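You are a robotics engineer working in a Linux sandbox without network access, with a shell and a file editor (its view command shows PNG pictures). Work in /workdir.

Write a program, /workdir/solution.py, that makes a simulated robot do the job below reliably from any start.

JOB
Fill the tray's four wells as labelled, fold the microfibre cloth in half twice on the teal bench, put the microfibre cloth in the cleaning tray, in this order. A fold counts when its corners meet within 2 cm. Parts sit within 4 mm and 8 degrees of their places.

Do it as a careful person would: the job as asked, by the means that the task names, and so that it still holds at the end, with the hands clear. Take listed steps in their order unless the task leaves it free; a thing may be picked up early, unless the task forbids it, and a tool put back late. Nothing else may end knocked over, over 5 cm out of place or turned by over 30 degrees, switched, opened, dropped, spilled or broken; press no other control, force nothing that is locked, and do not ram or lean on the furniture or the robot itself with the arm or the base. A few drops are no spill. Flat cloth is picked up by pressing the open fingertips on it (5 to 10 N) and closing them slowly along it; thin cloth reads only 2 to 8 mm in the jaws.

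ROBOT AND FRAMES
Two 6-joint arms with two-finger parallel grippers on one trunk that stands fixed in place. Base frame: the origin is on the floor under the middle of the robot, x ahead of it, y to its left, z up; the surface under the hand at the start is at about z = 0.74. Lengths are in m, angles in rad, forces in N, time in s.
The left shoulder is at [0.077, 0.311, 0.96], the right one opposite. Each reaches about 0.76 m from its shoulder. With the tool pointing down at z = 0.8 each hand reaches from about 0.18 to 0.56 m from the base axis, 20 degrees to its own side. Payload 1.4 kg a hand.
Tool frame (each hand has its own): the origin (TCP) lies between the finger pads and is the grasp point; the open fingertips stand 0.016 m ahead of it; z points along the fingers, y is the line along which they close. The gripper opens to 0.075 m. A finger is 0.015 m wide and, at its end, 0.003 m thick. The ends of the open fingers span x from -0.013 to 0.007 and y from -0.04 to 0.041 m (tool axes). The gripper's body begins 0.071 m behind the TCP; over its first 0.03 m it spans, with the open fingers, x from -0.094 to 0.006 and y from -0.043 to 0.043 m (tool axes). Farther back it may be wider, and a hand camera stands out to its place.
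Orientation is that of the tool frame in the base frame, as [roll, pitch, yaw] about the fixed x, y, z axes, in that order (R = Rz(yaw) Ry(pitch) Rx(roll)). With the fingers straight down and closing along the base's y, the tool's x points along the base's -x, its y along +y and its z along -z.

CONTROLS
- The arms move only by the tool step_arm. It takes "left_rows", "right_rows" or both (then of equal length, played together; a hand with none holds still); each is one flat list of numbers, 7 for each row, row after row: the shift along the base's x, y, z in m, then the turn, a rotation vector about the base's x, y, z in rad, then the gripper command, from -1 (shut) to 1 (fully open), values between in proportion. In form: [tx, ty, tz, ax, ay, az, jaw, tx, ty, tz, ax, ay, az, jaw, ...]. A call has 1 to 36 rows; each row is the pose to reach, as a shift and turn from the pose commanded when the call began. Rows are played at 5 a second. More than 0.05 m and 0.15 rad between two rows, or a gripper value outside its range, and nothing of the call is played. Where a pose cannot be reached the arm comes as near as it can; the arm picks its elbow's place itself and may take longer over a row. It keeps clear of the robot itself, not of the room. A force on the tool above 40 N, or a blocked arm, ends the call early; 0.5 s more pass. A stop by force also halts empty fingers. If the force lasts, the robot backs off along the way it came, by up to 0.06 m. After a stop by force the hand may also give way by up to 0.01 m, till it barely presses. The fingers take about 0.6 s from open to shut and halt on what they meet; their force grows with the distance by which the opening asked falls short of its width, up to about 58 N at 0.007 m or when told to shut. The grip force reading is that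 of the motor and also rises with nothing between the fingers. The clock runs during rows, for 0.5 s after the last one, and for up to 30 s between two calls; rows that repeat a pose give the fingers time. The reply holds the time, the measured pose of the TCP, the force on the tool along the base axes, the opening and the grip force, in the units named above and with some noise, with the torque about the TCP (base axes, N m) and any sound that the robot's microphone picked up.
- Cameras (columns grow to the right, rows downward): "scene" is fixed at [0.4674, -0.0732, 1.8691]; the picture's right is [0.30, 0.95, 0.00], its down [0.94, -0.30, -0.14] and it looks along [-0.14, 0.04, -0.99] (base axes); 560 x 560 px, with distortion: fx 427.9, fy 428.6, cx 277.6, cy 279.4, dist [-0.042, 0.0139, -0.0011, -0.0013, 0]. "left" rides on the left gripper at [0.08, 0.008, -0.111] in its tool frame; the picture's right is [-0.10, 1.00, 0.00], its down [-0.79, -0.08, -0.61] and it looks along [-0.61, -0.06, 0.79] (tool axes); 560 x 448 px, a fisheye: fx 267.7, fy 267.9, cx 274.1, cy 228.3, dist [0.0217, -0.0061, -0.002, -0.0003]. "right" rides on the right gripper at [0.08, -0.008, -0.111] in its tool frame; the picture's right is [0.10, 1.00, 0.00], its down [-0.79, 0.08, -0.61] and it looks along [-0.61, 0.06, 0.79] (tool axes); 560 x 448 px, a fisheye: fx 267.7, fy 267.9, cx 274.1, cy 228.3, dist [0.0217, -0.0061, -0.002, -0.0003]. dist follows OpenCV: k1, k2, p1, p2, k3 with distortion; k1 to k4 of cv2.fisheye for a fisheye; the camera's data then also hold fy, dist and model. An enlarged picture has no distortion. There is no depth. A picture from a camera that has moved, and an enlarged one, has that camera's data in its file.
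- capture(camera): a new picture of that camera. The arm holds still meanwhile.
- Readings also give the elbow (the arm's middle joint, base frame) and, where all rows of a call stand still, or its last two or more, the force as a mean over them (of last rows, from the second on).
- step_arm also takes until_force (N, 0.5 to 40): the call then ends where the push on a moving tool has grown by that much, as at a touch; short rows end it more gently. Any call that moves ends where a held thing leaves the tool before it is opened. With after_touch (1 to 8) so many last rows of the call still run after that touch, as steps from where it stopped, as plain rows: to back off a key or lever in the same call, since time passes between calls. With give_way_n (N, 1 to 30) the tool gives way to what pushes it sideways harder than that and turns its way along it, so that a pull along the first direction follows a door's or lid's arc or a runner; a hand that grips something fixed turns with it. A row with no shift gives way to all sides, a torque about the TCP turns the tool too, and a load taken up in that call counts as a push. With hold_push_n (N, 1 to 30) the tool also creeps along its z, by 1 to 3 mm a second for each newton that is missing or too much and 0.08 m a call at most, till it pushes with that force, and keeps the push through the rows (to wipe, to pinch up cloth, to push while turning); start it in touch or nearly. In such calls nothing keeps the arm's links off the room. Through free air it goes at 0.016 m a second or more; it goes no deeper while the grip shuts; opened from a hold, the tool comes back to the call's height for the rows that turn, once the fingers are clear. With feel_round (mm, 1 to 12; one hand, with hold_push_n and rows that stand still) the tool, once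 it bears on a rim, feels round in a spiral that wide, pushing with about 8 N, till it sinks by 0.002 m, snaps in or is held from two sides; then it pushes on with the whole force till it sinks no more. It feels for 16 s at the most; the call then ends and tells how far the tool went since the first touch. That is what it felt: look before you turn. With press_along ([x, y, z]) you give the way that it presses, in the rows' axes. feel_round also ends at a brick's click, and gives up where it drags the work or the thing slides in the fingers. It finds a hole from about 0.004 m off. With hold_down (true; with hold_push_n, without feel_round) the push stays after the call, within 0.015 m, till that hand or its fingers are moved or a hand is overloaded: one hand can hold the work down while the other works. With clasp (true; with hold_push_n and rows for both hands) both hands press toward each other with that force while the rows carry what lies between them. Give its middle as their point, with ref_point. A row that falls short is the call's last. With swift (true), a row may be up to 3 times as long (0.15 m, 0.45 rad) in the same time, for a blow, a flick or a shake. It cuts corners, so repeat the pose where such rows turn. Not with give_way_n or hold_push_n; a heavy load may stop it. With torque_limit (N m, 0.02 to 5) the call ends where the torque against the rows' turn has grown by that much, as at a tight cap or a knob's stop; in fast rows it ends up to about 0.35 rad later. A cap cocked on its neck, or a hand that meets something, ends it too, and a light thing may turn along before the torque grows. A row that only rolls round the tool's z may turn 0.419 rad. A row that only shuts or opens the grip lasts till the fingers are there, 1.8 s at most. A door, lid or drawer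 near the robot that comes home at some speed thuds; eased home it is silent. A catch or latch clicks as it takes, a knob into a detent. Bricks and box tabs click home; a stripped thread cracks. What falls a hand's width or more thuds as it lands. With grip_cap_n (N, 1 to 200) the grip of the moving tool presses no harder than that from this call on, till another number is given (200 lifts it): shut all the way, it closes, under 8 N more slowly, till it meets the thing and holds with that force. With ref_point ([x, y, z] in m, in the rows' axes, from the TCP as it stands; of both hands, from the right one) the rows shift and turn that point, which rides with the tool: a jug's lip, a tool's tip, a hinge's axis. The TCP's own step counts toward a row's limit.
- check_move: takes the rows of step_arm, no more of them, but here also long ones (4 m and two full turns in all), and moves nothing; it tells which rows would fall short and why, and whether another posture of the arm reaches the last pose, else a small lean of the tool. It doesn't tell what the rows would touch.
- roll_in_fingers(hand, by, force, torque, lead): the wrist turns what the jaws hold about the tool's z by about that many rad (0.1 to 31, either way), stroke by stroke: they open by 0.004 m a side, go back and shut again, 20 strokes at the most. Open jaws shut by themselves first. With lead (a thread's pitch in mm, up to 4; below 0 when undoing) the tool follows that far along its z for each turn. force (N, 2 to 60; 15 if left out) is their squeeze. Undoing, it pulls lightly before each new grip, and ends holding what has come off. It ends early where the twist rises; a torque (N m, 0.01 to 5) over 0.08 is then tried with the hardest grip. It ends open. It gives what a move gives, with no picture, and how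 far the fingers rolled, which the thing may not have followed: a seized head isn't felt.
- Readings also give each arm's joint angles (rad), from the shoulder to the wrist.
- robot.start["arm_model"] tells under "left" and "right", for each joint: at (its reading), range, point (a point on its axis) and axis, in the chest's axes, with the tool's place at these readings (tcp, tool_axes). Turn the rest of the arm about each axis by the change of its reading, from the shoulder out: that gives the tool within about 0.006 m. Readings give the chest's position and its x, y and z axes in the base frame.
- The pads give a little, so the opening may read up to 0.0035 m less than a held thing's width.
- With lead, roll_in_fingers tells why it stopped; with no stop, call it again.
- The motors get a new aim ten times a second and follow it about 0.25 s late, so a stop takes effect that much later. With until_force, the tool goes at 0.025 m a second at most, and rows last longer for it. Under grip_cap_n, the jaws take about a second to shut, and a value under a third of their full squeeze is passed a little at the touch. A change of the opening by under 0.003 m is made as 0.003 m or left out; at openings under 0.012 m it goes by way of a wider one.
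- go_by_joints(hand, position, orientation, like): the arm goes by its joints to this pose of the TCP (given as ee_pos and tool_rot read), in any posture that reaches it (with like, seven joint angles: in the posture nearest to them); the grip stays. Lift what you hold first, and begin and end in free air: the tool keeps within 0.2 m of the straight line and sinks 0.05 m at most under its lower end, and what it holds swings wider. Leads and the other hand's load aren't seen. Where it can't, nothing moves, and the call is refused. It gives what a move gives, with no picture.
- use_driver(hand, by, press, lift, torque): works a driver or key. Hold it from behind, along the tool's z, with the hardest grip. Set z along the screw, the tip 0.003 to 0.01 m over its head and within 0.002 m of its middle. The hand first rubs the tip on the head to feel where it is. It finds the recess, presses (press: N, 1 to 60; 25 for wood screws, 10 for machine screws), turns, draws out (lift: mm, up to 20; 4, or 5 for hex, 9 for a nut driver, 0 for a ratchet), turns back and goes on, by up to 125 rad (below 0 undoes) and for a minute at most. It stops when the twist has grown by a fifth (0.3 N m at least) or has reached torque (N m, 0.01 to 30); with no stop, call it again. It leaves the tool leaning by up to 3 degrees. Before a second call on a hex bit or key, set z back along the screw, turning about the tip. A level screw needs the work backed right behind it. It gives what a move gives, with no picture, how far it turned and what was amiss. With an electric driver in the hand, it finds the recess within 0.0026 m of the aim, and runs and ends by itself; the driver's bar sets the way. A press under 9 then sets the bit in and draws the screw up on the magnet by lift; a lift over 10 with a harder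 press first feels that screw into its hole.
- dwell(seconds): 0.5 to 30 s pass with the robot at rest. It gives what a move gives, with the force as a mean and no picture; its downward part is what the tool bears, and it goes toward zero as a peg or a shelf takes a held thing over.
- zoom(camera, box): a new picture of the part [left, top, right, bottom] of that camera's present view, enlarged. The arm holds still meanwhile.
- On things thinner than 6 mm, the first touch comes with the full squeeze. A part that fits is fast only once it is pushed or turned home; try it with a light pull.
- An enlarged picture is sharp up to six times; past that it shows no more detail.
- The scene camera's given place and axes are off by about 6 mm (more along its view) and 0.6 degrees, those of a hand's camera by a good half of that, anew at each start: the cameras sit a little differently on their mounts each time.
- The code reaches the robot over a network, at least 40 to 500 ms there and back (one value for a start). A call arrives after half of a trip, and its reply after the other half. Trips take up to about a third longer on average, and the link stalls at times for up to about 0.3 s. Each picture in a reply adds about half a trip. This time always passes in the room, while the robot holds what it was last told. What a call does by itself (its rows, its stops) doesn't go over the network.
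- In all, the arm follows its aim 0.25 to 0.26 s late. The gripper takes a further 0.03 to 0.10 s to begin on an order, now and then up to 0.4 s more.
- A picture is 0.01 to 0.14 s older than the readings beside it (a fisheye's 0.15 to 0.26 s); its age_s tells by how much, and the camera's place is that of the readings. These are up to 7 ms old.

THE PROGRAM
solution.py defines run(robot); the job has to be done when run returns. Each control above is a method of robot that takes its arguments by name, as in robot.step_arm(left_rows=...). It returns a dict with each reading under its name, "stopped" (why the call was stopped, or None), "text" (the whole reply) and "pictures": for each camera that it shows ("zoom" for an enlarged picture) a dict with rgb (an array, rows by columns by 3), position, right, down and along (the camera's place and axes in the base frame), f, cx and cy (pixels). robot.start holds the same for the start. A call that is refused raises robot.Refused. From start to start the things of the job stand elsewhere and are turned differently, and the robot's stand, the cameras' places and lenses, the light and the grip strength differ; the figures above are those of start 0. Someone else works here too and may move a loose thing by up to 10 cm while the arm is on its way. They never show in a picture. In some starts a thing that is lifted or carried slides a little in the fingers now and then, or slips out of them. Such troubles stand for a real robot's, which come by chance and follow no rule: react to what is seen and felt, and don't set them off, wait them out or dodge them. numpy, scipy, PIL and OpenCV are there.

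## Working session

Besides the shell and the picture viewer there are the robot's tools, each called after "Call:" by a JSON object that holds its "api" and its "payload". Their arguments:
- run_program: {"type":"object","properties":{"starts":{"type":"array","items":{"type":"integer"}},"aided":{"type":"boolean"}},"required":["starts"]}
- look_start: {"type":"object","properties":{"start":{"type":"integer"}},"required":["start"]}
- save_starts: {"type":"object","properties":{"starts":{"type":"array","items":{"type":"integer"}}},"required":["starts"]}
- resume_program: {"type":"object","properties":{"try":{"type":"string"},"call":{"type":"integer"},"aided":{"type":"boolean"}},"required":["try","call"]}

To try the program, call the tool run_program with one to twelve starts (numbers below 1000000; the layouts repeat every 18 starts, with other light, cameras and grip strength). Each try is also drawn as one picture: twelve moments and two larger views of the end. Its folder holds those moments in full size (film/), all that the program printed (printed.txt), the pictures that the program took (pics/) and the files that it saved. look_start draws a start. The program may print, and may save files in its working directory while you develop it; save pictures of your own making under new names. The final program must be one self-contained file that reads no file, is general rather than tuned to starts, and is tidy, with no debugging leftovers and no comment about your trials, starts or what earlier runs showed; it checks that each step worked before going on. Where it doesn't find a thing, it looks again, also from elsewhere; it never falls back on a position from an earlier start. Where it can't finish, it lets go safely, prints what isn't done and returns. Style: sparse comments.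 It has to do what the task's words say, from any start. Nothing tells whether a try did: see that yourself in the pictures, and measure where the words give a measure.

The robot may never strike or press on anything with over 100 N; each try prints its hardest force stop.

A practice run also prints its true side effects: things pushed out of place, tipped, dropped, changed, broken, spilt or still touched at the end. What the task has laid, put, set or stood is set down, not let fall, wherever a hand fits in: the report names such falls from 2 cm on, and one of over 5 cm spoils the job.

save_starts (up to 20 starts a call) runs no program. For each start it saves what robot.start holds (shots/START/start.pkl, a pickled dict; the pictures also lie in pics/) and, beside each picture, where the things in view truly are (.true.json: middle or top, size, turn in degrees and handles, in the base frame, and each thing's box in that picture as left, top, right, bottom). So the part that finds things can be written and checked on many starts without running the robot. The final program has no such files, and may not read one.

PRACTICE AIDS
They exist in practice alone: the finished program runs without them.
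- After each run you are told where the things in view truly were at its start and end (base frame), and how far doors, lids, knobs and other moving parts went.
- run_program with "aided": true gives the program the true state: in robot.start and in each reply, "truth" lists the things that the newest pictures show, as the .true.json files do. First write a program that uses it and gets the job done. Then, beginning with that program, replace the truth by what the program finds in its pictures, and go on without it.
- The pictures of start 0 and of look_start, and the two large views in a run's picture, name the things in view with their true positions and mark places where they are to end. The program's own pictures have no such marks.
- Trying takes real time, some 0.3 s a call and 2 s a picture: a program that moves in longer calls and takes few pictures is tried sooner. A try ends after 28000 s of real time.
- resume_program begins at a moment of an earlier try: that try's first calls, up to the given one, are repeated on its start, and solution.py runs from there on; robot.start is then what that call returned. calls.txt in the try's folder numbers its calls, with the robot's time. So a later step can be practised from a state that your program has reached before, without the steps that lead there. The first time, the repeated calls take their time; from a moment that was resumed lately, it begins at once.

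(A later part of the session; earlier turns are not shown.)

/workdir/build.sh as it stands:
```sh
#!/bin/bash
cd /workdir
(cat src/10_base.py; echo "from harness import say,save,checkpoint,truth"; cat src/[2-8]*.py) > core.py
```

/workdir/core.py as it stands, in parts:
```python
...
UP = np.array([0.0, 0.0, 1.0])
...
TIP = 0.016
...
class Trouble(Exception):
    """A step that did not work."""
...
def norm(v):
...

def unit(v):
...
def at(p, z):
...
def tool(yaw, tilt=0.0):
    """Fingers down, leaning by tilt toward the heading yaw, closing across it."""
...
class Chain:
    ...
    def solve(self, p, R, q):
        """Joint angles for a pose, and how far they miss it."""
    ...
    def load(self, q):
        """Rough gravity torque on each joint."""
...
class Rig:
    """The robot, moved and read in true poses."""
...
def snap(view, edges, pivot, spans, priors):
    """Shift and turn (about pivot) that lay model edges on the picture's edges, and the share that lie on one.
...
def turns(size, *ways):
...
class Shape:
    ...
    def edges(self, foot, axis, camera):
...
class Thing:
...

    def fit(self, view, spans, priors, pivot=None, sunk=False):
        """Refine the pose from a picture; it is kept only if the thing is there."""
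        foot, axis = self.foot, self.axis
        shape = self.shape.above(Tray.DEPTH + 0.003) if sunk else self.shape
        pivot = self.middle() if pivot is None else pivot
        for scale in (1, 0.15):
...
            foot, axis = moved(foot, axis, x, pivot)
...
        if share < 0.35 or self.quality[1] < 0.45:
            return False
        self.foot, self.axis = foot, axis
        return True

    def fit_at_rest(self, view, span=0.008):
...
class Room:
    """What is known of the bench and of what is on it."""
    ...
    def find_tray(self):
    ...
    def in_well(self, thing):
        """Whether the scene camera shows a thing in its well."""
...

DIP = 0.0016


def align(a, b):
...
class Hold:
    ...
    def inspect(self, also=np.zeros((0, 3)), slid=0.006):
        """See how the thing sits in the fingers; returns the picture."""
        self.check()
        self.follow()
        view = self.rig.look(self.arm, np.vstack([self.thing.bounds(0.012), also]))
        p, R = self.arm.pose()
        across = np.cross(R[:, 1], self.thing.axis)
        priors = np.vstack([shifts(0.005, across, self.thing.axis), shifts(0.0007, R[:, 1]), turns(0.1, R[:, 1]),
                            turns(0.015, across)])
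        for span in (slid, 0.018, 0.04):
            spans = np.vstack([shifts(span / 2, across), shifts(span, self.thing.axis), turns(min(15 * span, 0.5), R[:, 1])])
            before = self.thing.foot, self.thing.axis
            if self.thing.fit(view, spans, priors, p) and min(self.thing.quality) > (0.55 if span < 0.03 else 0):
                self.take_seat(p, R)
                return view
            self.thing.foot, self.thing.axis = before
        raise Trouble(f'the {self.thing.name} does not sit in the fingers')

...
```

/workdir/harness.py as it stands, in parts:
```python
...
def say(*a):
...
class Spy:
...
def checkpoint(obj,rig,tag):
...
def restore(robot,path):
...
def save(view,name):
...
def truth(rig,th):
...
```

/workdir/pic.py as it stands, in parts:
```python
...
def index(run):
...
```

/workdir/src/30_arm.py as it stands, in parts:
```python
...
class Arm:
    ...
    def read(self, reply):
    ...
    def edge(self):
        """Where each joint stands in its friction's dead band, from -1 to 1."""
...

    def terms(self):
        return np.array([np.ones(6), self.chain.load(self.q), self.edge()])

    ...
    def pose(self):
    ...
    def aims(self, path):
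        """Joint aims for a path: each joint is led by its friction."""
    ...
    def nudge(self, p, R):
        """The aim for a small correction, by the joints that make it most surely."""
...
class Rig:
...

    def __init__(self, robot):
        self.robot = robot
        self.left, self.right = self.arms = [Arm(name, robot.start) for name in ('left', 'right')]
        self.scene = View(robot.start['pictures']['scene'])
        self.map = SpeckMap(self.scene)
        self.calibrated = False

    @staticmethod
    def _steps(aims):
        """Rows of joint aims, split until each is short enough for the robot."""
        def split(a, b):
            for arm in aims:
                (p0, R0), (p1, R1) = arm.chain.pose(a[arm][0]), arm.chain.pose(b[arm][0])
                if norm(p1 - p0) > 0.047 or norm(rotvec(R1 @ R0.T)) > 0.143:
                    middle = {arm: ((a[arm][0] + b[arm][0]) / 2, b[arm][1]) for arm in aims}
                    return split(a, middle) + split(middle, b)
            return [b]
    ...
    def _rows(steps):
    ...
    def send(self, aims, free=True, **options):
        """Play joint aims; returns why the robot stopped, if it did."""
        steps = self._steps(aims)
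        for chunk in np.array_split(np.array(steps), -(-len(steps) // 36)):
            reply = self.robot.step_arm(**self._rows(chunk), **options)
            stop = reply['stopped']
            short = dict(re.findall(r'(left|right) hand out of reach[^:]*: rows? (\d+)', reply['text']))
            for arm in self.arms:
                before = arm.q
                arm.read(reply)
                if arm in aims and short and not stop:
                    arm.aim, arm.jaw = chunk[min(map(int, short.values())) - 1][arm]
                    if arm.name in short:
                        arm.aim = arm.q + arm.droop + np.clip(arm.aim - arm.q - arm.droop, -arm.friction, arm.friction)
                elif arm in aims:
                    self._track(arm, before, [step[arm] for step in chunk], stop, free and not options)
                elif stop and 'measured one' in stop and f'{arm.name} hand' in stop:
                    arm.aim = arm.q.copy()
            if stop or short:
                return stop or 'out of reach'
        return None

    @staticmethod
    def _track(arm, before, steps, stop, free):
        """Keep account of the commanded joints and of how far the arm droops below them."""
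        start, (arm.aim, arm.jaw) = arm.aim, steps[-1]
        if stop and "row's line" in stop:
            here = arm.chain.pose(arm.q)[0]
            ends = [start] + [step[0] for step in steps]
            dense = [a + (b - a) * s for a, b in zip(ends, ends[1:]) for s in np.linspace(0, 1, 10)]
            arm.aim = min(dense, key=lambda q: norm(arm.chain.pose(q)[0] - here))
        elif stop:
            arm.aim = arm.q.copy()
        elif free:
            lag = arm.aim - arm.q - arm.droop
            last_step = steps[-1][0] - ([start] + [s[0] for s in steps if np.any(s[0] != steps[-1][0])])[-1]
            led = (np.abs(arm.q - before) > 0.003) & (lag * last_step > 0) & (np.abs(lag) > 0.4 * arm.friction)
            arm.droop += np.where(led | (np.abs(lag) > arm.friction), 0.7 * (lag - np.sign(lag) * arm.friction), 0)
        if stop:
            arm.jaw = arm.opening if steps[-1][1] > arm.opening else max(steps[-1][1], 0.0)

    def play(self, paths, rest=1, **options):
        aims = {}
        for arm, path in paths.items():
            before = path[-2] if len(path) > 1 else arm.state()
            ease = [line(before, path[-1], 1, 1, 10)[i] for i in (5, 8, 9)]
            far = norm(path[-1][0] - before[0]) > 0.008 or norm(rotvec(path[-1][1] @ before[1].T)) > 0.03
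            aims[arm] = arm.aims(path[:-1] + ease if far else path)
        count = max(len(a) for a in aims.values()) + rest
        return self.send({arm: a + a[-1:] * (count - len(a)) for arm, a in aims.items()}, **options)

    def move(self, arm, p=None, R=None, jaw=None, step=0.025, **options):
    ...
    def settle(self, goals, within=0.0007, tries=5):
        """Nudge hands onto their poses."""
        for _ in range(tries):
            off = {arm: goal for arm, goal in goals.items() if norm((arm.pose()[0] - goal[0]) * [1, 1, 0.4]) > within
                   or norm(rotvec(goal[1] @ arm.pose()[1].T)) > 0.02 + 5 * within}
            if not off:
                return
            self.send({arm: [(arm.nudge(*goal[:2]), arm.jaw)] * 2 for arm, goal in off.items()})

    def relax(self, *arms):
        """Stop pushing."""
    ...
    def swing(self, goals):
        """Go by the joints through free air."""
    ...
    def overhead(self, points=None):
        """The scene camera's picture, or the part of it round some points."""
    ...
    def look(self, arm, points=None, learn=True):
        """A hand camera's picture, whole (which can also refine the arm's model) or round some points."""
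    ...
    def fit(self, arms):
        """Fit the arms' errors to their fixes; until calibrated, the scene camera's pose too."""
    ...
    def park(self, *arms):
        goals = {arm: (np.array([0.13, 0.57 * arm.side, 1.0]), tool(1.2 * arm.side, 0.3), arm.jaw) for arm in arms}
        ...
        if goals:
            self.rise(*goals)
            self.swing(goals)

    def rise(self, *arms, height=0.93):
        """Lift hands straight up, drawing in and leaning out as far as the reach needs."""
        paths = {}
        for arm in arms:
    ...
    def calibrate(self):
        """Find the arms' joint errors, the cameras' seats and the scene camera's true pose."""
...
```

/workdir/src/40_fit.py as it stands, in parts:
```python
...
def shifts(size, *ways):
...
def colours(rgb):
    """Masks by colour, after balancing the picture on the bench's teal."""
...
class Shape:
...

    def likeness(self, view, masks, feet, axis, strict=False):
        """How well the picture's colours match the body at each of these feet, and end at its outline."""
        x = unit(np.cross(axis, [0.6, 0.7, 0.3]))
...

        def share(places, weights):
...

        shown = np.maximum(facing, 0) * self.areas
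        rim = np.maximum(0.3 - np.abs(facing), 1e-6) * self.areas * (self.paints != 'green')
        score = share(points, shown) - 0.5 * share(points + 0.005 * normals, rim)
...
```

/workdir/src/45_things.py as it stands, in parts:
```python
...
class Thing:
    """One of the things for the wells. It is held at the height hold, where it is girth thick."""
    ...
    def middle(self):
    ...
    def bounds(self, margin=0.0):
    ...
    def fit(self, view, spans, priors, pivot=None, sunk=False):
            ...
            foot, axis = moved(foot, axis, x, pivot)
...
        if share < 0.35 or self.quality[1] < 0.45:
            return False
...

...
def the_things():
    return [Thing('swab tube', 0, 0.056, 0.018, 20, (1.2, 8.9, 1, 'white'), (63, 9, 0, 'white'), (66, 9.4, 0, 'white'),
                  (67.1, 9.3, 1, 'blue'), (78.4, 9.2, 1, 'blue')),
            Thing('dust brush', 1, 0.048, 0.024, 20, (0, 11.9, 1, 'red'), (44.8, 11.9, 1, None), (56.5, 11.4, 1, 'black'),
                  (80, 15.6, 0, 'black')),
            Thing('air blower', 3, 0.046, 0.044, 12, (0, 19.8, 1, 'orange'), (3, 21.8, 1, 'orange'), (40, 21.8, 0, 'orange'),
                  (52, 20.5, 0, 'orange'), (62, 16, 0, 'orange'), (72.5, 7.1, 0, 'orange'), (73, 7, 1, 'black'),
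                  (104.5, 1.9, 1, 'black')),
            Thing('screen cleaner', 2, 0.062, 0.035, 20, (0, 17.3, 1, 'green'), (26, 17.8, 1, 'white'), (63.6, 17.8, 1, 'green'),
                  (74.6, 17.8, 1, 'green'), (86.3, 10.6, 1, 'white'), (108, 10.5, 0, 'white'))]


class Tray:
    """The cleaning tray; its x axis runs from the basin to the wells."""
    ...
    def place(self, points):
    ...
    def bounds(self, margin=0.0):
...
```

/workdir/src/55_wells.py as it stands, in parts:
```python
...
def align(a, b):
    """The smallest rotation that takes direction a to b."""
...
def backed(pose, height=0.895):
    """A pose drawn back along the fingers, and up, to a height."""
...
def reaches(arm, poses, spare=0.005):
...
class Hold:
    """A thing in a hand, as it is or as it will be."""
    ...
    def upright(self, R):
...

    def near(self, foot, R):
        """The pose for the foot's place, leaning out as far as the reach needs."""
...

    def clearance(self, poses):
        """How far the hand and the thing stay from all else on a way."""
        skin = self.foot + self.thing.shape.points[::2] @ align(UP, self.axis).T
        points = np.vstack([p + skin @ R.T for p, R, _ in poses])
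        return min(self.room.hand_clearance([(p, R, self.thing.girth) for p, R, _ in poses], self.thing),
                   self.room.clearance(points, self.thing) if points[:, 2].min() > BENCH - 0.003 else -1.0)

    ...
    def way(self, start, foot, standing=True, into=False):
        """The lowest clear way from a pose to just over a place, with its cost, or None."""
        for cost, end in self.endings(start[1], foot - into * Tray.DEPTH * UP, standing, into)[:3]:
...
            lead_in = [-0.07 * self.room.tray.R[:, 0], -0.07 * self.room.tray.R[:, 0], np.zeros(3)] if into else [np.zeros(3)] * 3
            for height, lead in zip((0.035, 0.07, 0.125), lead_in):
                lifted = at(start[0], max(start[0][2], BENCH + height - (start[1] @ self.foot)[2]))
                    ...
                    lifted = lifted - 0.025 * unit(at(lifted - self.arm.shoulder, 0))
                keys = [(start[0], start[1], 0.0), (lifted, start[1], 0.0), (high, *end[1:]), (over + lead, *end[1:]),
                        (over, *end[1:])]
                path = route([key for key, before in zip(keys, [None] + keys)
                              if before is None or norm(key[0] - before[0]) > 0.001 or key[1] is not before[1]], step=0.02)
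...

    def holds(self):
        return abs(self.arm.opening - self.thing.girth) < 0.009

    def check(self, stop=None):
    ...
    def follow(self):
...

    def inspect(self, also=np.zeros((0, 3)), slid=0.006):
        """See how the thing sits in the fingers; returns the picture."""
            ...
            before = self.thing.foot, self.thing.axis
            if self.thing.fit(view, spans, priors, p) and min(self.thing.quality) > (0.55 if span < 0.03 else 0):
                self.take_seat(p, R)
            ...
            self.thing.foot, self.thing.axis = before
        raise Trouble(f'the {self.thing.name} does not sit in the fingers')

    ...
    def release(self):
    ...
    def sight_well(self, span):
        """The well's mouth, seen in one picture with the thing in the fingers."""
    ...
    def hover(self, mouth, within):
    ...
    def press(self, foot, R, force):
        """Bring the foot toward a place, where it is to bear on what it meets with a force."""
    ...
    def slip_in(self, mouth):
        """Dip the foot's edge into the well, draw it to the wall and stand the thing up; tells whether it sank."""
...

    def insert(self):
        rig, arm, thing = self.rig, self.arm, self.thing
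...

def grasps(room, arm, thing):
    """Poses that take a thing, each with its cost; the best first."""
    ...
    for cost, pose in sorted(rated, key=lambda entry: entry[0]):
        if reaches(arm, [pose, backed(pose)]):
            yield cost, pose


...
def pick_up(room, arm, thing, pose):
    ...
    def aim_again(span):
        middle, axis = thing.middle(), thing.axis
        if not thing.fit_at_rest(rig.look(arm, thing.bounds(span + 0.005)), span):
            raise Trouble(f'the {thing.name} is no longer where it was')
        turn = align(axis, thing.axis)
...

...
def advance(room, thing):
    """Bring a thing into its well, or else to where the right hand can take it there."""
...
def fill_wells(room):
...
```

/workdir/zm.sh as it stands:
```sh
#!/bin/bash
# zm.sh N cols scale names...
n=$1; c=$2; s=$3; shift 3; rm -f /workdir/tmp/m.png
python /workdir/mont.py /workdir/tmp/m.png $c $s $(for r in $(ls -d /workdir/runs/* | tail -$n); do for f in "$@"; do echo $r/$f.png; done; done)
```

```bash
cd /workdir; python - <<'E'
p='src/30_arm.py'; s=open(p).read()
old=s[s.index("            if stop or short:\n"):s.index("    @staticmethod\n    def _track")]
s=s.replace(old,'''            if stop or short:
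                return stop or 'out of reach'
        held_back = [arm for arm in aims if free and arm.lag() > 0.035]
        if held_back:
            self.relax(*held_back)
            return 'it met something'
        return None

''')
s=s.replace('''        elif free:
            lag =''','''        elif free and arm.lag() < 0.035:
            lag =''')
s=s.replace('''            arm.droop += np.where(led | (np.abs(lag) > arm.friction), 0.7 * (lag - np.sign(lag) * arm.friction), 0)
''','''            change = np.where(led | (np.abs(lag) > arm.friction), 0.7 * (lag - np.sign(lag) * arm.friction), 0)
            arm.droop = np.clip(arm.droop + np.clip(change, -0.015, 0.015), -0.05, 0.05)
''')
s=s.replace('''    def terms(self):''','''    def lag(self):
        """How far the tool trails its aim, beyond what friction and droop explain."""
        return norm(self.chain.pose(self.aim - self.droop - self.edge() * self.friction)[0] - self.chain.pose(self.q)[0])

    def terms(self):''')
s=s.replace('''            self.send({arm: [(arm.nudge(*goal[:2]), arm.jaw)] * 2 for arm, goal in off.items()})
''','''            if self.send({arm: [(arm.nudge(*goal[:2]), arm.jaw)] * 2 for arm, goal in off.items()}):
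                return
''').replace('''            if not off:
                return
            if self.send''','''            if not off or self.send''')
s=s.replace('''            self.rise(*goals)
            self.swing(goals)
''','''            self.rise(*goals)
            if self.swing(goals) == 'it met something':
                for arm in goals:
                    arm.aim, arm.droop = arm.q.copy(), np.zeros(6)
                self.swing(goals)
''')
s=s.replace('''    def play(self, paths''','''    def allows(self, arm, path):
        """Whether the robot itself finds a path within reach and clear of its body."""
        reply = self.robot.check_move(**self._rows([{arm: (q, jaw)} for q, jaw in arm.aims(path)]))
        say('CHECK',reply['text'][:300].split('\\n')[:3],[k for k in reply if not k.startswith(('left','right'))])
        return 'short' not in reply['text']

    def play(self, paths''')
open(p,'w').write(s)

p='src/40_fit.py'; s=open(p).read()
s=s.replace('''    def likeness(self, view, masks, feet, axis, strict=False):''','''    def likeness(self, view, masks, feet, axis, strict=False, blending=('green',)):''')
s=s.replace("(self.paints != 'green')","~np.isin(self.paints, blending)")
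open(p,'w').write(s)
p='src/45_things.py'; s=open(p).read()
s=s.replace('''        self.quality = share, shape.likeness(view, colours(view.rgb), foot[None], axis)[0]
''','''        masks = colours(view.rgb)
        masks['red'] = masks['orange'] = masks['red'] | masks['orange']
        self.quality = share, shape.likeness(view, masks, foot[None], axis, blending=('green', 'black'))[0]
''')
s=s.replace("Thing('air blower', 3, 0.046, 0.044, 12,","Thing('air blower', 3, 0.039, 0.044, 6,")
open(p,'w').write(s)

p='src/55_wells.py'; s=open(p).read()
s=s.replace('''    def clearance(self, poses):
        """How far the hand and the thing stay from all else on a way."""
        skin = self.foot + self.thing.shape.points[::2] @ align(UP, self.axis).T
        points = np.vstack([p + skin @ R.T for p, R, _ in poses])
''','''    def clearance(self, poses):
        """How far the hand and the thing stay from all else on a way."""
        skin = self.foot + self.thing.shape.points[::2] @ align(UP, self.axis).T
        points = np.vstack([p + skin @ R.T for p, R, _ in poses])
''')
s=s.replace("over = end[0] + (0.022 + into * Tray.DEPTH) * UP","over = end[0] + (0.025 + into * Tray.DEPTH) * UP")
s=s.replace("zip((0.035, 0.07, 0.125), lead_in)","zip((0.048 if into else 0.035, 0.075, 0.125), lead_in)")
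s=s.replace('''                keys = [(start[0], start[1], 0.0), (lifted, start[1], 0.0), (high, *end[1:]), (over + lead, *end[1:]),
                        (over, *end[1:])]
''','''                out = at(lifted - self.arm.shoulder, 0)
                keys = [(start[0], start[1], 0.0), (lifted, start[1], 0.0),
                        (lifted + unit(out) * np.clip(0.22 - norm(out), 0, 0.03), start[1], 0.0),
                        (high, *end[1:]), (over + lead, *end[1:]), (over, *end[1:])]
''')
s=s.replace('''    def inspect(self, also=np.zeros((0, 3)), slid=0.006):''','''    def inspect(self, also=np.zeros((0, 3)), slid=0.006, sunk=False):''')
s=s.replace("self.thing.fit(view, spans, priors, p) and","self.thing.fit(view, spans, priors, p, sunk) and")
s=s.replace('''        if reaches(arm, [pose, backed(pose)]):
            yield''','''        cramped = norm((pose[0] - arm.shoulder)[:2]) < 0.24
        if reaches(arm, [pose, backed(pose)]) and (not cramped or room.rig.allows(arm, [backed(pose), pose])):
            yield''')
a=s.index("    def insert(self):"); b=s.index("def grasps(")
s=s[:a]+'''    def sink(self, mouth):
        """Push the thing to the well's floor; tells whether it is seen to stand there."""
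        seat = mouth - Tray.DEPTH * UP
        goal = seat + max(TIP + 0.005 + Tray.DEPTH - norm(self.foot), 0) * UP
        for push in (2, 5):
            self.press(goal, self.upright(self.arm.pose()[1]), -push * UP)
            if self.thing.foot[2] < goal[2] + 0.003:
                break
        say('bottom',np.round((self.thing.foot-mouth)*1e3,1),'tilt',np.round(np.degrees(self.thing.axis[:2]),1),self.arm.force)
        self.inspect(sunk=True)
        say('  seen',np.round((self.thing.foot-mouth)*1e3,1),'tilt',np.round(np.degrees(self.thing.axis[:2]),1),np.round(self.thing.quality,2),truth(self.rig,self.thing))
        return self.thing.foot[2] < mouth[2] - 0.011 and self.thing.axis[2] > 0.985

    def insert(self):
        rig, arm, thing = self.rig, self.arm, self.thing
        rig.look(arm)
        mouth = self.sight_well(0.008)
        for _ in range(6):
            self.hover(mouth, 0.002)
            mouth = self.sight_well(0.004)
            self.hover(mouth, 0.001)
            self.follow(); say('settled',np.round((self.thing.foot-mouth)*1e3,1),'tilt',np.round(np.degrees(self.thing.axis[:2]),1),'q',np.round(self.thing.quality,2),'seat',np.round(self.foot*1e3,1))
            if self.slip_in(mouth) and self.sink(mouth):
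                break
            self.check(rig.move(arm, *self.near(at(thing.foot, mouth[2] + 0.014), arm.pose()[1]), step=0.006))
            mouth = self.sight_well(0.006)
        else:
            raise Trouble(f'the {thing.name} does not go into its well')
        self.release()
        thing.foot, thing.axis = mouth - Tray.DEPTH * UP, UP
        spans = np.vstack([shifts(0.004, X, Y), shifts(0.024, UP)])
        view=rig.look(arm, thing.bounds(0.02)); save(view,'in%d'%thing.well)
        if thing.fit(view, spans, np.vstack([shifts(0.002, X, Y), shifts(0.01, UP)]), sunk=True):
            thing.stowed = thing.quality[0] > 0.5 and norm(thing.foot - mouth + Tray.DEPTH * UP) < 0.008
        say('stowed',thing.stowed,np.round((thing.foot - mouth + Tray.DEPTH * UP)*1e3,1),np.round(thing.quality,2),truth(rig,thing))


'''+s[b:]
open(p,'w').write(s)
E
./build.sh
cat >> exp6.py <<'E'
def renew(room):
    for t,n in zip(room.things,the_things()):
        for k in ('shape','hold','girth','squeeze'): setattr(t,k,getattr(n,k))
E
cat > solution.py <<'E'
import sys; sys.path.insert(0,'/workdir')
from exp6 import *
@guarded
def run(robot):
    room=restore(robot,'137_start219/cp_s5.pkl'); rig=room.rig; renew(room)
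    say(rig.allows(rig.left,[(np.array([0.2,0.39,0.8]),tool(0.5,0.3),0.05)]),rig.allows(rig.left,[(np.array([0.35,0.39,0.8]),tool(0.5,0.3),0.05)]))
    advance(room,room.things[2]); rig.park(*rig.arms); say([room.in_well(t) for t in room.things[:3]]); save(rig.overhead(room.tray.bounds(0.02)),'tray')
E
```

```text
(no output)
```

Call:
{"api": "resume_program", "payload": {"try": "137_start219", "call": 174, "aided": true}}

```text
start 219: the program ran to its end; ended at 407 s after 27 calls; force stops 0; side effects: none; picture: runs/139_start219/film.png
truly, at the start (base frame, m): air blower middle [0.483, 0.302, 0.792], turned 117.0 degrees; screen cleaner middle [0.521, 0.185, 0.794], turned -165.0 degrees; dust brush middle [0.583, 0.19, 0.781], turned -5.0 degrees; swab tube middle [0.464, 0.189, 0.779], turned -64.0 degrees; microfibre cloth middle [0.541, -0.017, 0.742], its own corners [[0.358, 0.111, 0.741], [0.41, -0.198, 0.741], [0.724, -0.141, 0.741], [0.67, 0.159, 0.741]], 99% lying open; teal bench top [0.648, -0.325, 0.74], turned -90.0 degrees; tray top [0.463, -0.315, 0.744], turned -90.0 degrees; cleaning tray middle [0.5, -0.315, 0.754], turned -90.0 degrees
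truly, at the end (base frame, m): air blower middle [0.341, -0.009, 0.792], turned 74.0 degrees; screen cleaner middle [0.521, 0.185, 0.794], turned -165.0 degrees; dust brush middle [0.61, -0.351, 0.785], turned -97.0 degrees; swab tube middle [0.61, -0.395, 0.783], turned -152.0 degrees; microfibre cloth middle [0.541, -0.017, 0.742], its own corners [[0.358, 0.111, 0.741], [0.41, -0.198, 0.741], [0.724, -0.141, 0.741], [0.67, 0.159, 0.741]], 99% lying open; teal bench top [0.648, -0.325, 0.74], turned -90.0 degrees; tray top [0.463, -0.315, 0.744], turned -90.0 degrees; bridge bar middle [0.364, -0.715, 0.745], turned -90.0 degrees; white phone middle [0.433, -0.59, 0.745], turned -90.0 degrees; thumb nut middle [0.42, -0.715, 0.747], turned 0.0 degrees
```

```bash
cd /workdir; cut -c1-420 runs/139*/dev.txt | head -50
```

```text
   [1 check_move t=352.8] ["left hand would fall short: row 1 (row 1: the arm would meet the robot's body; short by 0.098 m and 0.244 rad; no clear posture reaches the last pose from here; it does with the tool turned by [-0.244, 0.07, -0.07] rad about the base axes)"]
CHECK ["left hand would fall short: row 1 (row 1: the arm would meet the robot's body; short by 0.098 m and 0.244 rad; no clear posture reaches the last pose from here; it does with the tool turned by [-0.244, 0.07, -0.07] rad about the base axes)"] ['stopped', 'text', 'truth', 'pictures']
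CHECK ['every row is in reach'] ['stopped', 'text', 'every row is in reach', 'truth', 'pictures']
False True
picked air blower right open 41.9 grip 3.7 seat [ 3.4  0.1 36.4] [-11.    0.9 -56.2]
seat [ 6.7 -0.1 63.2] [-25.5   0.6 -51.3]
[np.True_, np.True_, False]
```

```bash
cd /workdir; python - <<'E'
p='src/30_arm.py'; s=open(p).read()
a=s.index("        say('CHECK'"); b=s.index("    def play(self, paths")
s=s[:a]+"        return 'fall short' not in reply['text']\n\n"+s[b:]
open(p,'w').write(s)
p='src/45_things.py'; s=open(p).read()
s=s.replace("Thing('air blower', 3, 0.039, 0.044, 6,","Thing('air blower', 3, 0.039, 0.044, 14,").replace("0.056, 0.018, 20,","0.056, 0.018, 32,").replace("0.048, 0.024, 20,","0.048, 0.024, 40,").replace("0.062, 0.035, 20,","0.060, 0.035, 40,")
open(p,'w').write(s)
p='src/55_wells.py'; s=open(p).read()
s=s.replace('''    def near(self, foot, R):''','''    def depth(self):
        """How deep the foot can go into a well with the fingertips clear of the rim."""
        return min(Tray.DEPTH, norm(self.foot) - TIP - 0.005)

    def near(self, foot, R):''')
s=s.replace("foot - into * Tray.DEPTH * UP, standing","foot - into * self.depth() * UP, standing").replace("(0.025 + into * Tray.DEPTH)","(0.025 + into * self.depth())")
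s=s.replace('''        seat = mouth - Tray.DEPTH * UP
        goal = seat + max(TIP + 0.005 + Tray.DEPTH - norm(self.foot), 0) * UP
''','''        goal = mouth - self.depth() * UP
''')
s=s.replace("return abs(self.arm.opening - self.thing.girth) < 0.009","return 0.65 * self.thing.girth < self.arm.opening < self.thing.girth + 0.009")
open(p,'w').write(s)
E
./build.sh
cat > solution.py <<'E'
import sys; sys.path.insert(0,'/workdir')
from exp6 import *
@guarded
def run(robot):
    room=restore(robot,'137_start219/cp_s5.pkl'); rig=room.rig; renew(room); th=room.things[2]
    rig.swing({rig.left:(np.array([0.52,0.0,0.86]),tool(-1.2,0.75),0.07)}) if False else None
    old=Hold.press; n=[0]
    def press(h,*a):
        old(h,*a); n[0]+=1; v=rig.look(h.arm,th.bounds(0.015)); save(v,'p%d'%n[0]); say('         model',np.round(th.middle()*1e3),np.round(np.degrees(th.axis[:2])),truth(rig,th),'open %.1f'%(h.arm.opening*1e3))
    Hold.press=press
    say('well',room.tray.place(Tray.WELLS[3]))
    advance(room,th); rig.park(*rig.arms); say([room.in_well(t) for t in room.things[:3]]); save(rig.overhead(room.tray.bounds(0.02)),'tray')
E
```

```text
(no output)
```

Call:
{"api": "resume_program", "payload": {"try": "137_start219", "call": 174, "aided": true}}

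```text
start 219: the program ran to its end; ended at 445 s after 58 calls; force stops 0; side effects: none; picture: runs/140_start219/film.png
truly, at the start (base frame, m): air blower middle [0.483, 0.302, 0.792], turned 117.0 degrees; screen cleaner middle [0.521, 0.185, 0.794], turned -165.0 degrees; dust brush middle [0.583, 0.19, 0.781], turned -5.0 degrees; swab tube middle [0.464, 0.189, 0.779], turned -64.0 degrees; microfibre cloth middle [0.541, -0.017, 0.742], its own corners [[0.358, 0.111, 0.741], [0.41, -0.198, 0.741], [0.724, -0.141, 0.741], [0.67, 0.159, 0.741]], 99% lying open; teal bench top [0.648, -0.325, 0.74], turned -90.0 degrees; tray top [0.463, -0.315, 0.744], turned -90.0 degrees; cleaning tray middle [0.5, -0.315, 0.754], turned -90.0 degrees
truly, at the end (base frame, m): air blower middle [0.61, -0.244, 0.796], turned 29.0 degrees; screen cleaner middle [0.521, 0.185, 0.794], turned -165.0 degrees; dust brush middle [0.61, -0.351, 0.785], turned -97.0 degrees; swab tube middle [0.61, -0.395, 0.783], turned -152.0 degrees; microfibre cloth middle [0.541, -0.017, 0.742], its own corners [[0.358, 0.111, 0.741], [0.41, -0.198, 0.741], [0.724, -0.141, 0.741], [0.67, 0.159, 0.741]], 99% lying open; teal bench top [0.648, -0.325, 0.74], turned -90.0 degrees; tray top [0.463, -0.315, 0.744], turned -90.0 degrees; bridge bar middle [0.364, -0.715, 0.745], turned -90.0 degrees; white phone middle [0.433, -0.59, 0.745], turned -90.0 degrees; thumb nut middle [0.42, -0.715, 0.747], turned 0.0 degrees
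```

```bash
cd /workdir; cut -c1-200 runs/140*/dev.txt | head -50; ./zm.sh 1 4 0.55 p1 p2 p3 p4 p5 p6 in3 tray
```

```text
well [ 0.6101 -0.2418  0.7675]
picked air blower right open 37.4 grip 10.4 seat [16.8  1.3 33.8] [-27.7  -0.4 -50.2]
CHECKPOINT w3 call 10 t 382.9
settled [ 4.7 -1.5  4.7] tilt [-4.5  0.8] q [0.58 0.93] seat [22.7  2.7 44.9]
         model [ 607. -247.  819.] [-4. -0.] true [ 602 -247  821] tilt 9 open 37.2
      [ 0.4 -3.1 -0.9] tilt [-3.9 -0.2] [-0.6  1.   0.5 -0.5 -0.8  1. ]
         model [ 606. -245.  818.] [-4.  0.] true [ 600 -246  821] tilt 10 open 37.1
      [-0.8 -2.  -1. ] tilt [-4.3  0.4] [ 1.  -0.5  1.   0.5  0.4  0.9]
         model [ 605. -245.  818.] [-4. -0.] true [ 600 -246  821] tilt 9 open 37.1
      [-1.1 -1.8 -1.4] tilt [-4.1 -0.2] [-0.6  0.2  1.   1.  -1.  -1. ]
         model [ 605. -244.  818.] [-4.  0.] true [ 600 -246  821] tilt 10 open 37.1
      [-1.8 -1.2 -1.4] tilt [-4.3  0.5] [ 1.   0.1  1.   1.   0.3 -0.8]
         model [ 609. -245.  818.] [-1. -0.] true [ 604 -246  820] tilt 6 open 37.1
settled [ 3.7 -0.   3.1] tilt [-3.8  0.2] q [0.58 0.92] seat [23.4  2.7 44.5]
         model [ 608. -248.  819.] [-4. -0.] true [ 601 -249  821] tilt 11 open 37.1
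      [ 2.1 -5.  -0.2] tilt [-4.  -0.2] [-0.3 -0.6  0.9 -0.5 -0.8  1. ]
         model [ 605. -244.  818.] [-5. -0.] true [ 599 -245  820] tilt 12 open 37.2
      [-0.4 -0.7 -1. ] tilt [-4.9 -0.1] [ 1.  -0.3  1.   1.   0.9  0.9]
         model [ 604. -243.  817.] [-5. -0.] true [ 598 -245  820] tilt 12 open 37.2
      [-1.3  0.3 -1.7] tilt [-4.6 -0.4] [ 1.   1.  -0.2  1.  -0.5 -0.7]
         model [ 609. -244.  813.] [-0. -0.] true [ 602 -245  816] tilt 9 open 37.1
         model [ 610. -242.  802.] [-0. -1.] true [ 603 -244  805] tilt 9 open 37.1
         model [ 610. -243.  800.] [-0. -0.] true [ 603 -244  803] tilt 9 open 37.1
bottom [  0.5   0.5 -19.2] tilt [-0.4 -0.4] [-3.5  1.6  5. ]
  seen [  7.6   0.7 -18.8] tilt [-5.5 -0.5] [0.62 0.83] true [ 603 -244  803] tilt 9
stowed True [-0.2 -1.4 -2.3] [0.89 0.99] true [ 610 -244  796] tilt 0
seat [17.8  3.  48.9] [-32.9  -1.5 -46.9]
[np.True_, np.True_, np.True_]
```

View /workdir/tmp/m.png

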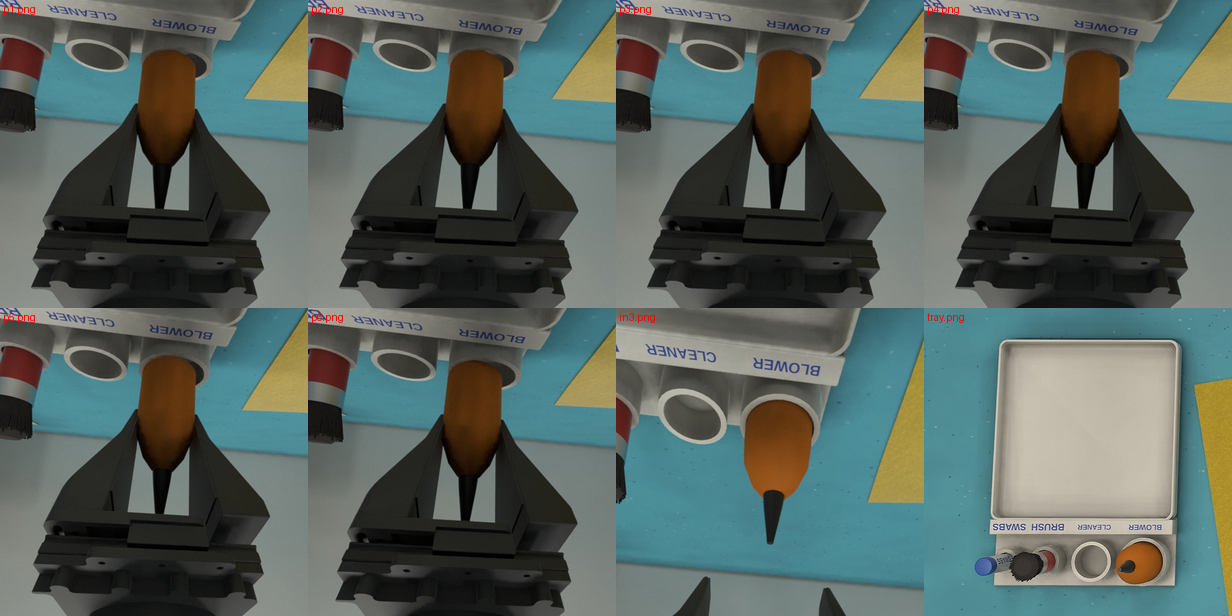

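```bash
cd /workdir; python - <<'E'
p='src/45_things.py'; s=open(p).read()
s=s.replace("Thing('air blower', 3, 0.039, 0.044, 14,","Thing('air blower', 3, 0.039, 0.044, 30,")
s=s.replace("def fit(self, view, spans, priors, pivot=None, sunk=False):","def fit(self, view, spans, priors, pivot=None, sunk=False, squash=np.eye(3)):")
s=s.replace('''            x, share = snap(view, shape.edges(foot, axis, view.p), pivot, scale * spans, priors)
''','''            points, tangents, signs = shape.edges(foot, axis, foot + np.linalg.solve(squash, view.p - foot))
            x, share = snap(view, (foot + (points - foot) @ squash, tangents @ squash, signs), pivot, scale * spans, priors)
''')
open(p,'w').write(s)
p='src/55_wells.py'; s=open(p).read()
s=s.replace("self.thing.fit(view, spans, priors, p, sunk) and","self.thing.fit(view, spans, priors, p, sunk, squash) and")
s=s.replace('''        for span in (slid, 0.018, 0.04):''','''        flat = 1 - (self.arm.opening + 0.0015) / self.thing.girth
        squash = np.eye(3) - flat * (flat > 0.08) * (np.outer(R[:, 1], R[:, 1]) - BULGE * np.outer(across, across))
        for span in (slid, 0.018, 0.04):''').replace("DIP = 0.0016\n","DIP = 0.0016\nBULGE = 0.5\n")
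open(p,'w').write(s)
E
./build.sh
cat > solution.py <<'E'
import sys; sys.path.insert(0,'/workdir')
from exp6 import *
@guarded
def run(robot):
    room=restore(robot,'137_start219/cp_s5.pkl'); rig=room.rig; renew(room); th=room.things[2]
    old=Hold.press; L=[]
    def press(h,*a):
        old(h,*a); v=rig.look(h.arm,th.bounds(0.015)); say('         model',np.round(th.middle()*1e3),np.round(np.degrees(th.axis[:2])),truth(rig,th),'open %.1f'%(h.arm.opening*1e3))
        L.append((v,copy.deepcopy(th),h.arm.pose(),h.arm.opening,dict(rig.robot.truth[th.name]))); pickle.dump(L,open('views.pkl','wb'))
    Hold.press=press
    advance(room,th); rig.park(*rig.arms); say([room.in_well(t) for t in room.things[:3]])
E
cat > t7.py <<'E'
import sys,glob; sys.path.insert(0,'/workdir')
from core import *
import pickle
L=pickle.load(open(sorted(glob.glob('/workdir/runs/*/views.pkl'))[-1],'rb'))
for v,th,(p,R),o,t in L[:4]:
    print(np.round(np.array(t['centre'])*1e3),t.get('tilt'),o)
    for fl in (0.12,0.16):
      for b in (0,0.5,1.0,1.3):
        q=copy.deepcopy(th); across=np.cross(R[:,1],q.axis)
        priors=np.vstack([shifts(0.005,across,q.axis),shifts(0.0007,R[:,1]),turns(0.1,R[:,1]),turns(0.015,across)])
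        spans=np.vstack([shifts(0.005,across),shifts(0.006,q.axis),turns(0.12,R[:,1])])
        q.fit(v,spans,priors,p,False,np.eye(3)-fl*(np.outer(R[:,1],R[:,1])-b*np.outer(across,across)))
        print('  ',fl,b,np.round((q.middle()-t['centre'])*1e3,1),np.round(np.degrees(q.axis[:2]),1),np.round(q.quality,2))
E
```

```text
(no output)
```

Call:
{"api": "resume_program", "payload": {"try": "137_start219", "call": 174, "aided": true}}

```text
start 219: the program ran to its end; ended at 417 s after 36 calls; force stops 0; side effects: none; picture: runs/141_start219/film.png
truly, at the start (base frame, m): air blower middle [0.483, 0.302, 0.792], turned 117.0 degrees; screen cleaner middle [0.521, 0.185, 0.794], turned -165.0 degrees; dust brush middle [0.583, 0.19, 0.781], turned -5.0 degrees; swab tube middle [0.464, 0.189, 0.779], turned -64.0 degrees; microfibre cloth middle [0.541, -0.017, 0.742], its own corners [[0.358, 0.111, 0.741], [0.41, -0.198, 0.741], [0.724, -0.141, 0.741], [0.67, 0.159, 0.741]], 99% lying open; teal bench top [0.648, -0.325, 0.74], turned -90.0 degrees; tray top [0.463, -0.315, 0.744], turned -90.0 degrees; cleaning tray middle [0.5, -0.315, 0.754], turned -90.0 degrees
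truly, at the end (base frame, m): air blower middle [0.609, -0.243, 0.796], turned 28.0 degrees; screen cleaner middle [0.521, 0.185, 0.794], turned -165.0 degrees; dust brush middle [0.61, -0.351, 0.785], turned -97.0 degrees; swab tube middle [0.61, -0.395, 0.783], turned -152.0 degrees; microfibre cloth middle [0.541, -0.017, 0.742], its own corners [[0.358, 0.111, 0.741], [0.41, -0.198, 0.741], [0.724, -0.141, 0.741], [0.67, 0.159, 0.741]], 99% lying open; teal bench top [0.648, -0.325, 0.74], turned -90.0 degrees; tray top [0.463, -0.315, 0.744], turned -90.0 degrees; bridge bar middle [0.364, -0.715, 0.745], turned -90.0 degrees; white phone middle [0.433, -0.59, 0.745], turned -90.0 degrees; thumb nut middle [0.42, -0.715, 0.747], turned 0.0 degrees
```

```bash
cd /workdir; cut -c1-200 runs/141*/dev.txt | head -30; python t7.py | head -20
```

```text
picked air blower right open 35.3 grip 27.4 seat [16.2  1.6 33.7] [-27.5  -0.2 -50.3]
CHECKPOINT w3 call 9 t 381.5
settled [2.7 0.  2. ] tilt [-3.2 -0.2] q [0.83 0.78] seat [13.5  0.3 37.1]
         model [ 609. -243.  819.] [-4.  0.] true [ 611 -243  818] tilt 0 open 35.1
      [ 2.5  0.5 -0.4] tilt [-3.9  0.1] [ 0.9 -0.9  1.  -1.   0.8 -0.9]
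         model [ 605. -243.  811.] [-5. -0.] true [ 608 -243  811] tilt 1 open 35.1
      [-0.4  0.3 -7.9] tilt [-4.7 -0.4] [-0.9 -0.7  0.4  1.  -0.9  1. ]
         model [ 610. -242.  803.] [-0.  0.] true [ 611 -242  802] tilt 3 open 35.1
         model [ 610. -243.  803.] [-0. -0.] true [ 611 -243  802] tilt 3 open 35.1
bottom [  0.3   0.7 -16.5] tilt [-0.4 -0.1] [-0.8  0.1  1.3]
  seen [ -0.1   1.1 -16.3] tilt [-0.7 -0.3] [0.79 0.69] true [ 611 -243  802] tilt 3
stowed True [-0.   0.9  0.6] [0.82 0.99] true [ 609 -243  796] tilt 0
seat [13.8  0.6 36.6] [-25.   -0.8 -51.6]
[np.True_, np.True_, np.True_]
[ 611. -243.  818.] 0 0.0351
   0.12 0 [ 1.7  0.6 -0.8] [1.1 0.2] [0.69 0.82]
   0.12 0.5 [ 4.3  0.8 -1.6] [2.7 0.6] [0.73 0.85]
   0.12 1.0 [ 5.1  0.8 -1.5] [2.4 0.6] [0.74 0.86]
   0.12 1.3 [ 5.4  0.8 -1.5] [2.1 0.6] [0.76 0.86]
   0.16 0 [-4.   0.2  1.1] [-3.1 -0.1] [0.71 0.81]
   0.16 0.5 [-2.8  0.2  1.1] [-3.4 -0. ] [0.73 0.8 ]
   0.16 1.0 [-2.1  0.2  1.2] [-4.  -0.1] [0.7 0.8]
   0.16 1.3 [-1.7  0.2  1.4] [-4.6 -0.3] [0.68 0.8 ]
[ 608. -243.  811.] 1 0.0351
   0.12 0 [ 7.3 -0.  -1.1] [-6.3  0.3] [0.59 0.9 ]
   0.12 0.5 [ 0.8 -0.6  1.6] [-12.   -1.2] [0.48 0.83]
   0.12 1.0 [ 2.  -0.4  1.7] [-12.2  -1.2] [0.42 0.84]
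   0.12 1.3 [ 3.4  0.2 -1.9] [1.5 0.1] [0.6  0.78]
   0.16 0 [ 1.5 -0.6  0.9] [-10.7   0.3] [0.53 0.83]
   0.16 0.5 [-4.2 -0.3  0.6] [-4.  -0.2] [0.65 0.74]
   0.16 1.0 [-4.6 -0.3  0.6] [-3.6 -0.2] [0.64 0.71]
   0.16 1.3 [-3.7 -0.3  0.5] [-3.8 -0.1] [0.64 0.73]
[ 611. -242.  802.] 3 0.0351
   0.12 0 [ 5.7  0.9 -1.6] [4.5 0.7] [0.65 0.78]
```

```bash
cd /workdir; sed -i 's/flat = 1 - (self.arm.opening + 0.0015)/flat = 1 - (self.arm.opening + 0.0022)/' src/55_wells.py; python - <<'E'
p='/workdir/src/55_wells.py'; s=open(p).read()
s=s.replace("BULGE = 0.5\n","").replace("- BULGE * np.outer(across, across)","- 0.5 * np.outer(across, across)")
s=s.replace('''        raise Trouble(f'the {self.thing.name} does not sit in the fingers')''','''        dump('inspect',view,self.thing,(p,R),self.arm.opening,sunk)
        raise Trouble(f'the {self.thing.name} does not sit in the fingers')''')
s=s.replace('''        if not thing.fit_at_rest(rig.look(arm, thing.bounds(span + 0.005)), span):
''','''        view=rig.look(arm, thing.bounds(span + 0.005))
        if not thing.fit_at_rest(view, span):
            dump('rest',view,thing,span); say(thing.quality,truth(rig,thing))
''')
open(p,'w').write(s)
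s=open('/workdir/harness.py').read()
s+='''def dump(tag,*objs):
    n=len(glob.glob('dump_*')); pickle.dump(objs,open(f'dump_{n}_{tag}.pkl','wb'))
'''
open('/workdir/harness.py','w').write(s)
E
sed -i 's/checkpoint,truth/checkpoint,truth,dump/' build.sh; ./build.sh
cat > solution.py <<'E'
import sys; sys.path.insert(0,'/workdir')
from exp import *
@guarded
def run(robot):
    rig=Rig(Spy(robot)); rig.calibrate(); room=Room(rig); room.find_tray()
    old=fill_wells.__globals__['advance']; n=[0]
    def adv(*a):
        n[0]+=1
        if n[0]>11: raise SystemExit
        return old(*a)
    fill_wells.__globals__['advance']=adv
    fill_wells(room); rig.park(*rig.arms); checkpoint(room,rig,'full'); dump('final',rig.overhead(room.tray.bounds(0.03)),room.tray,room.things)
E
```

```text
(no output)
```

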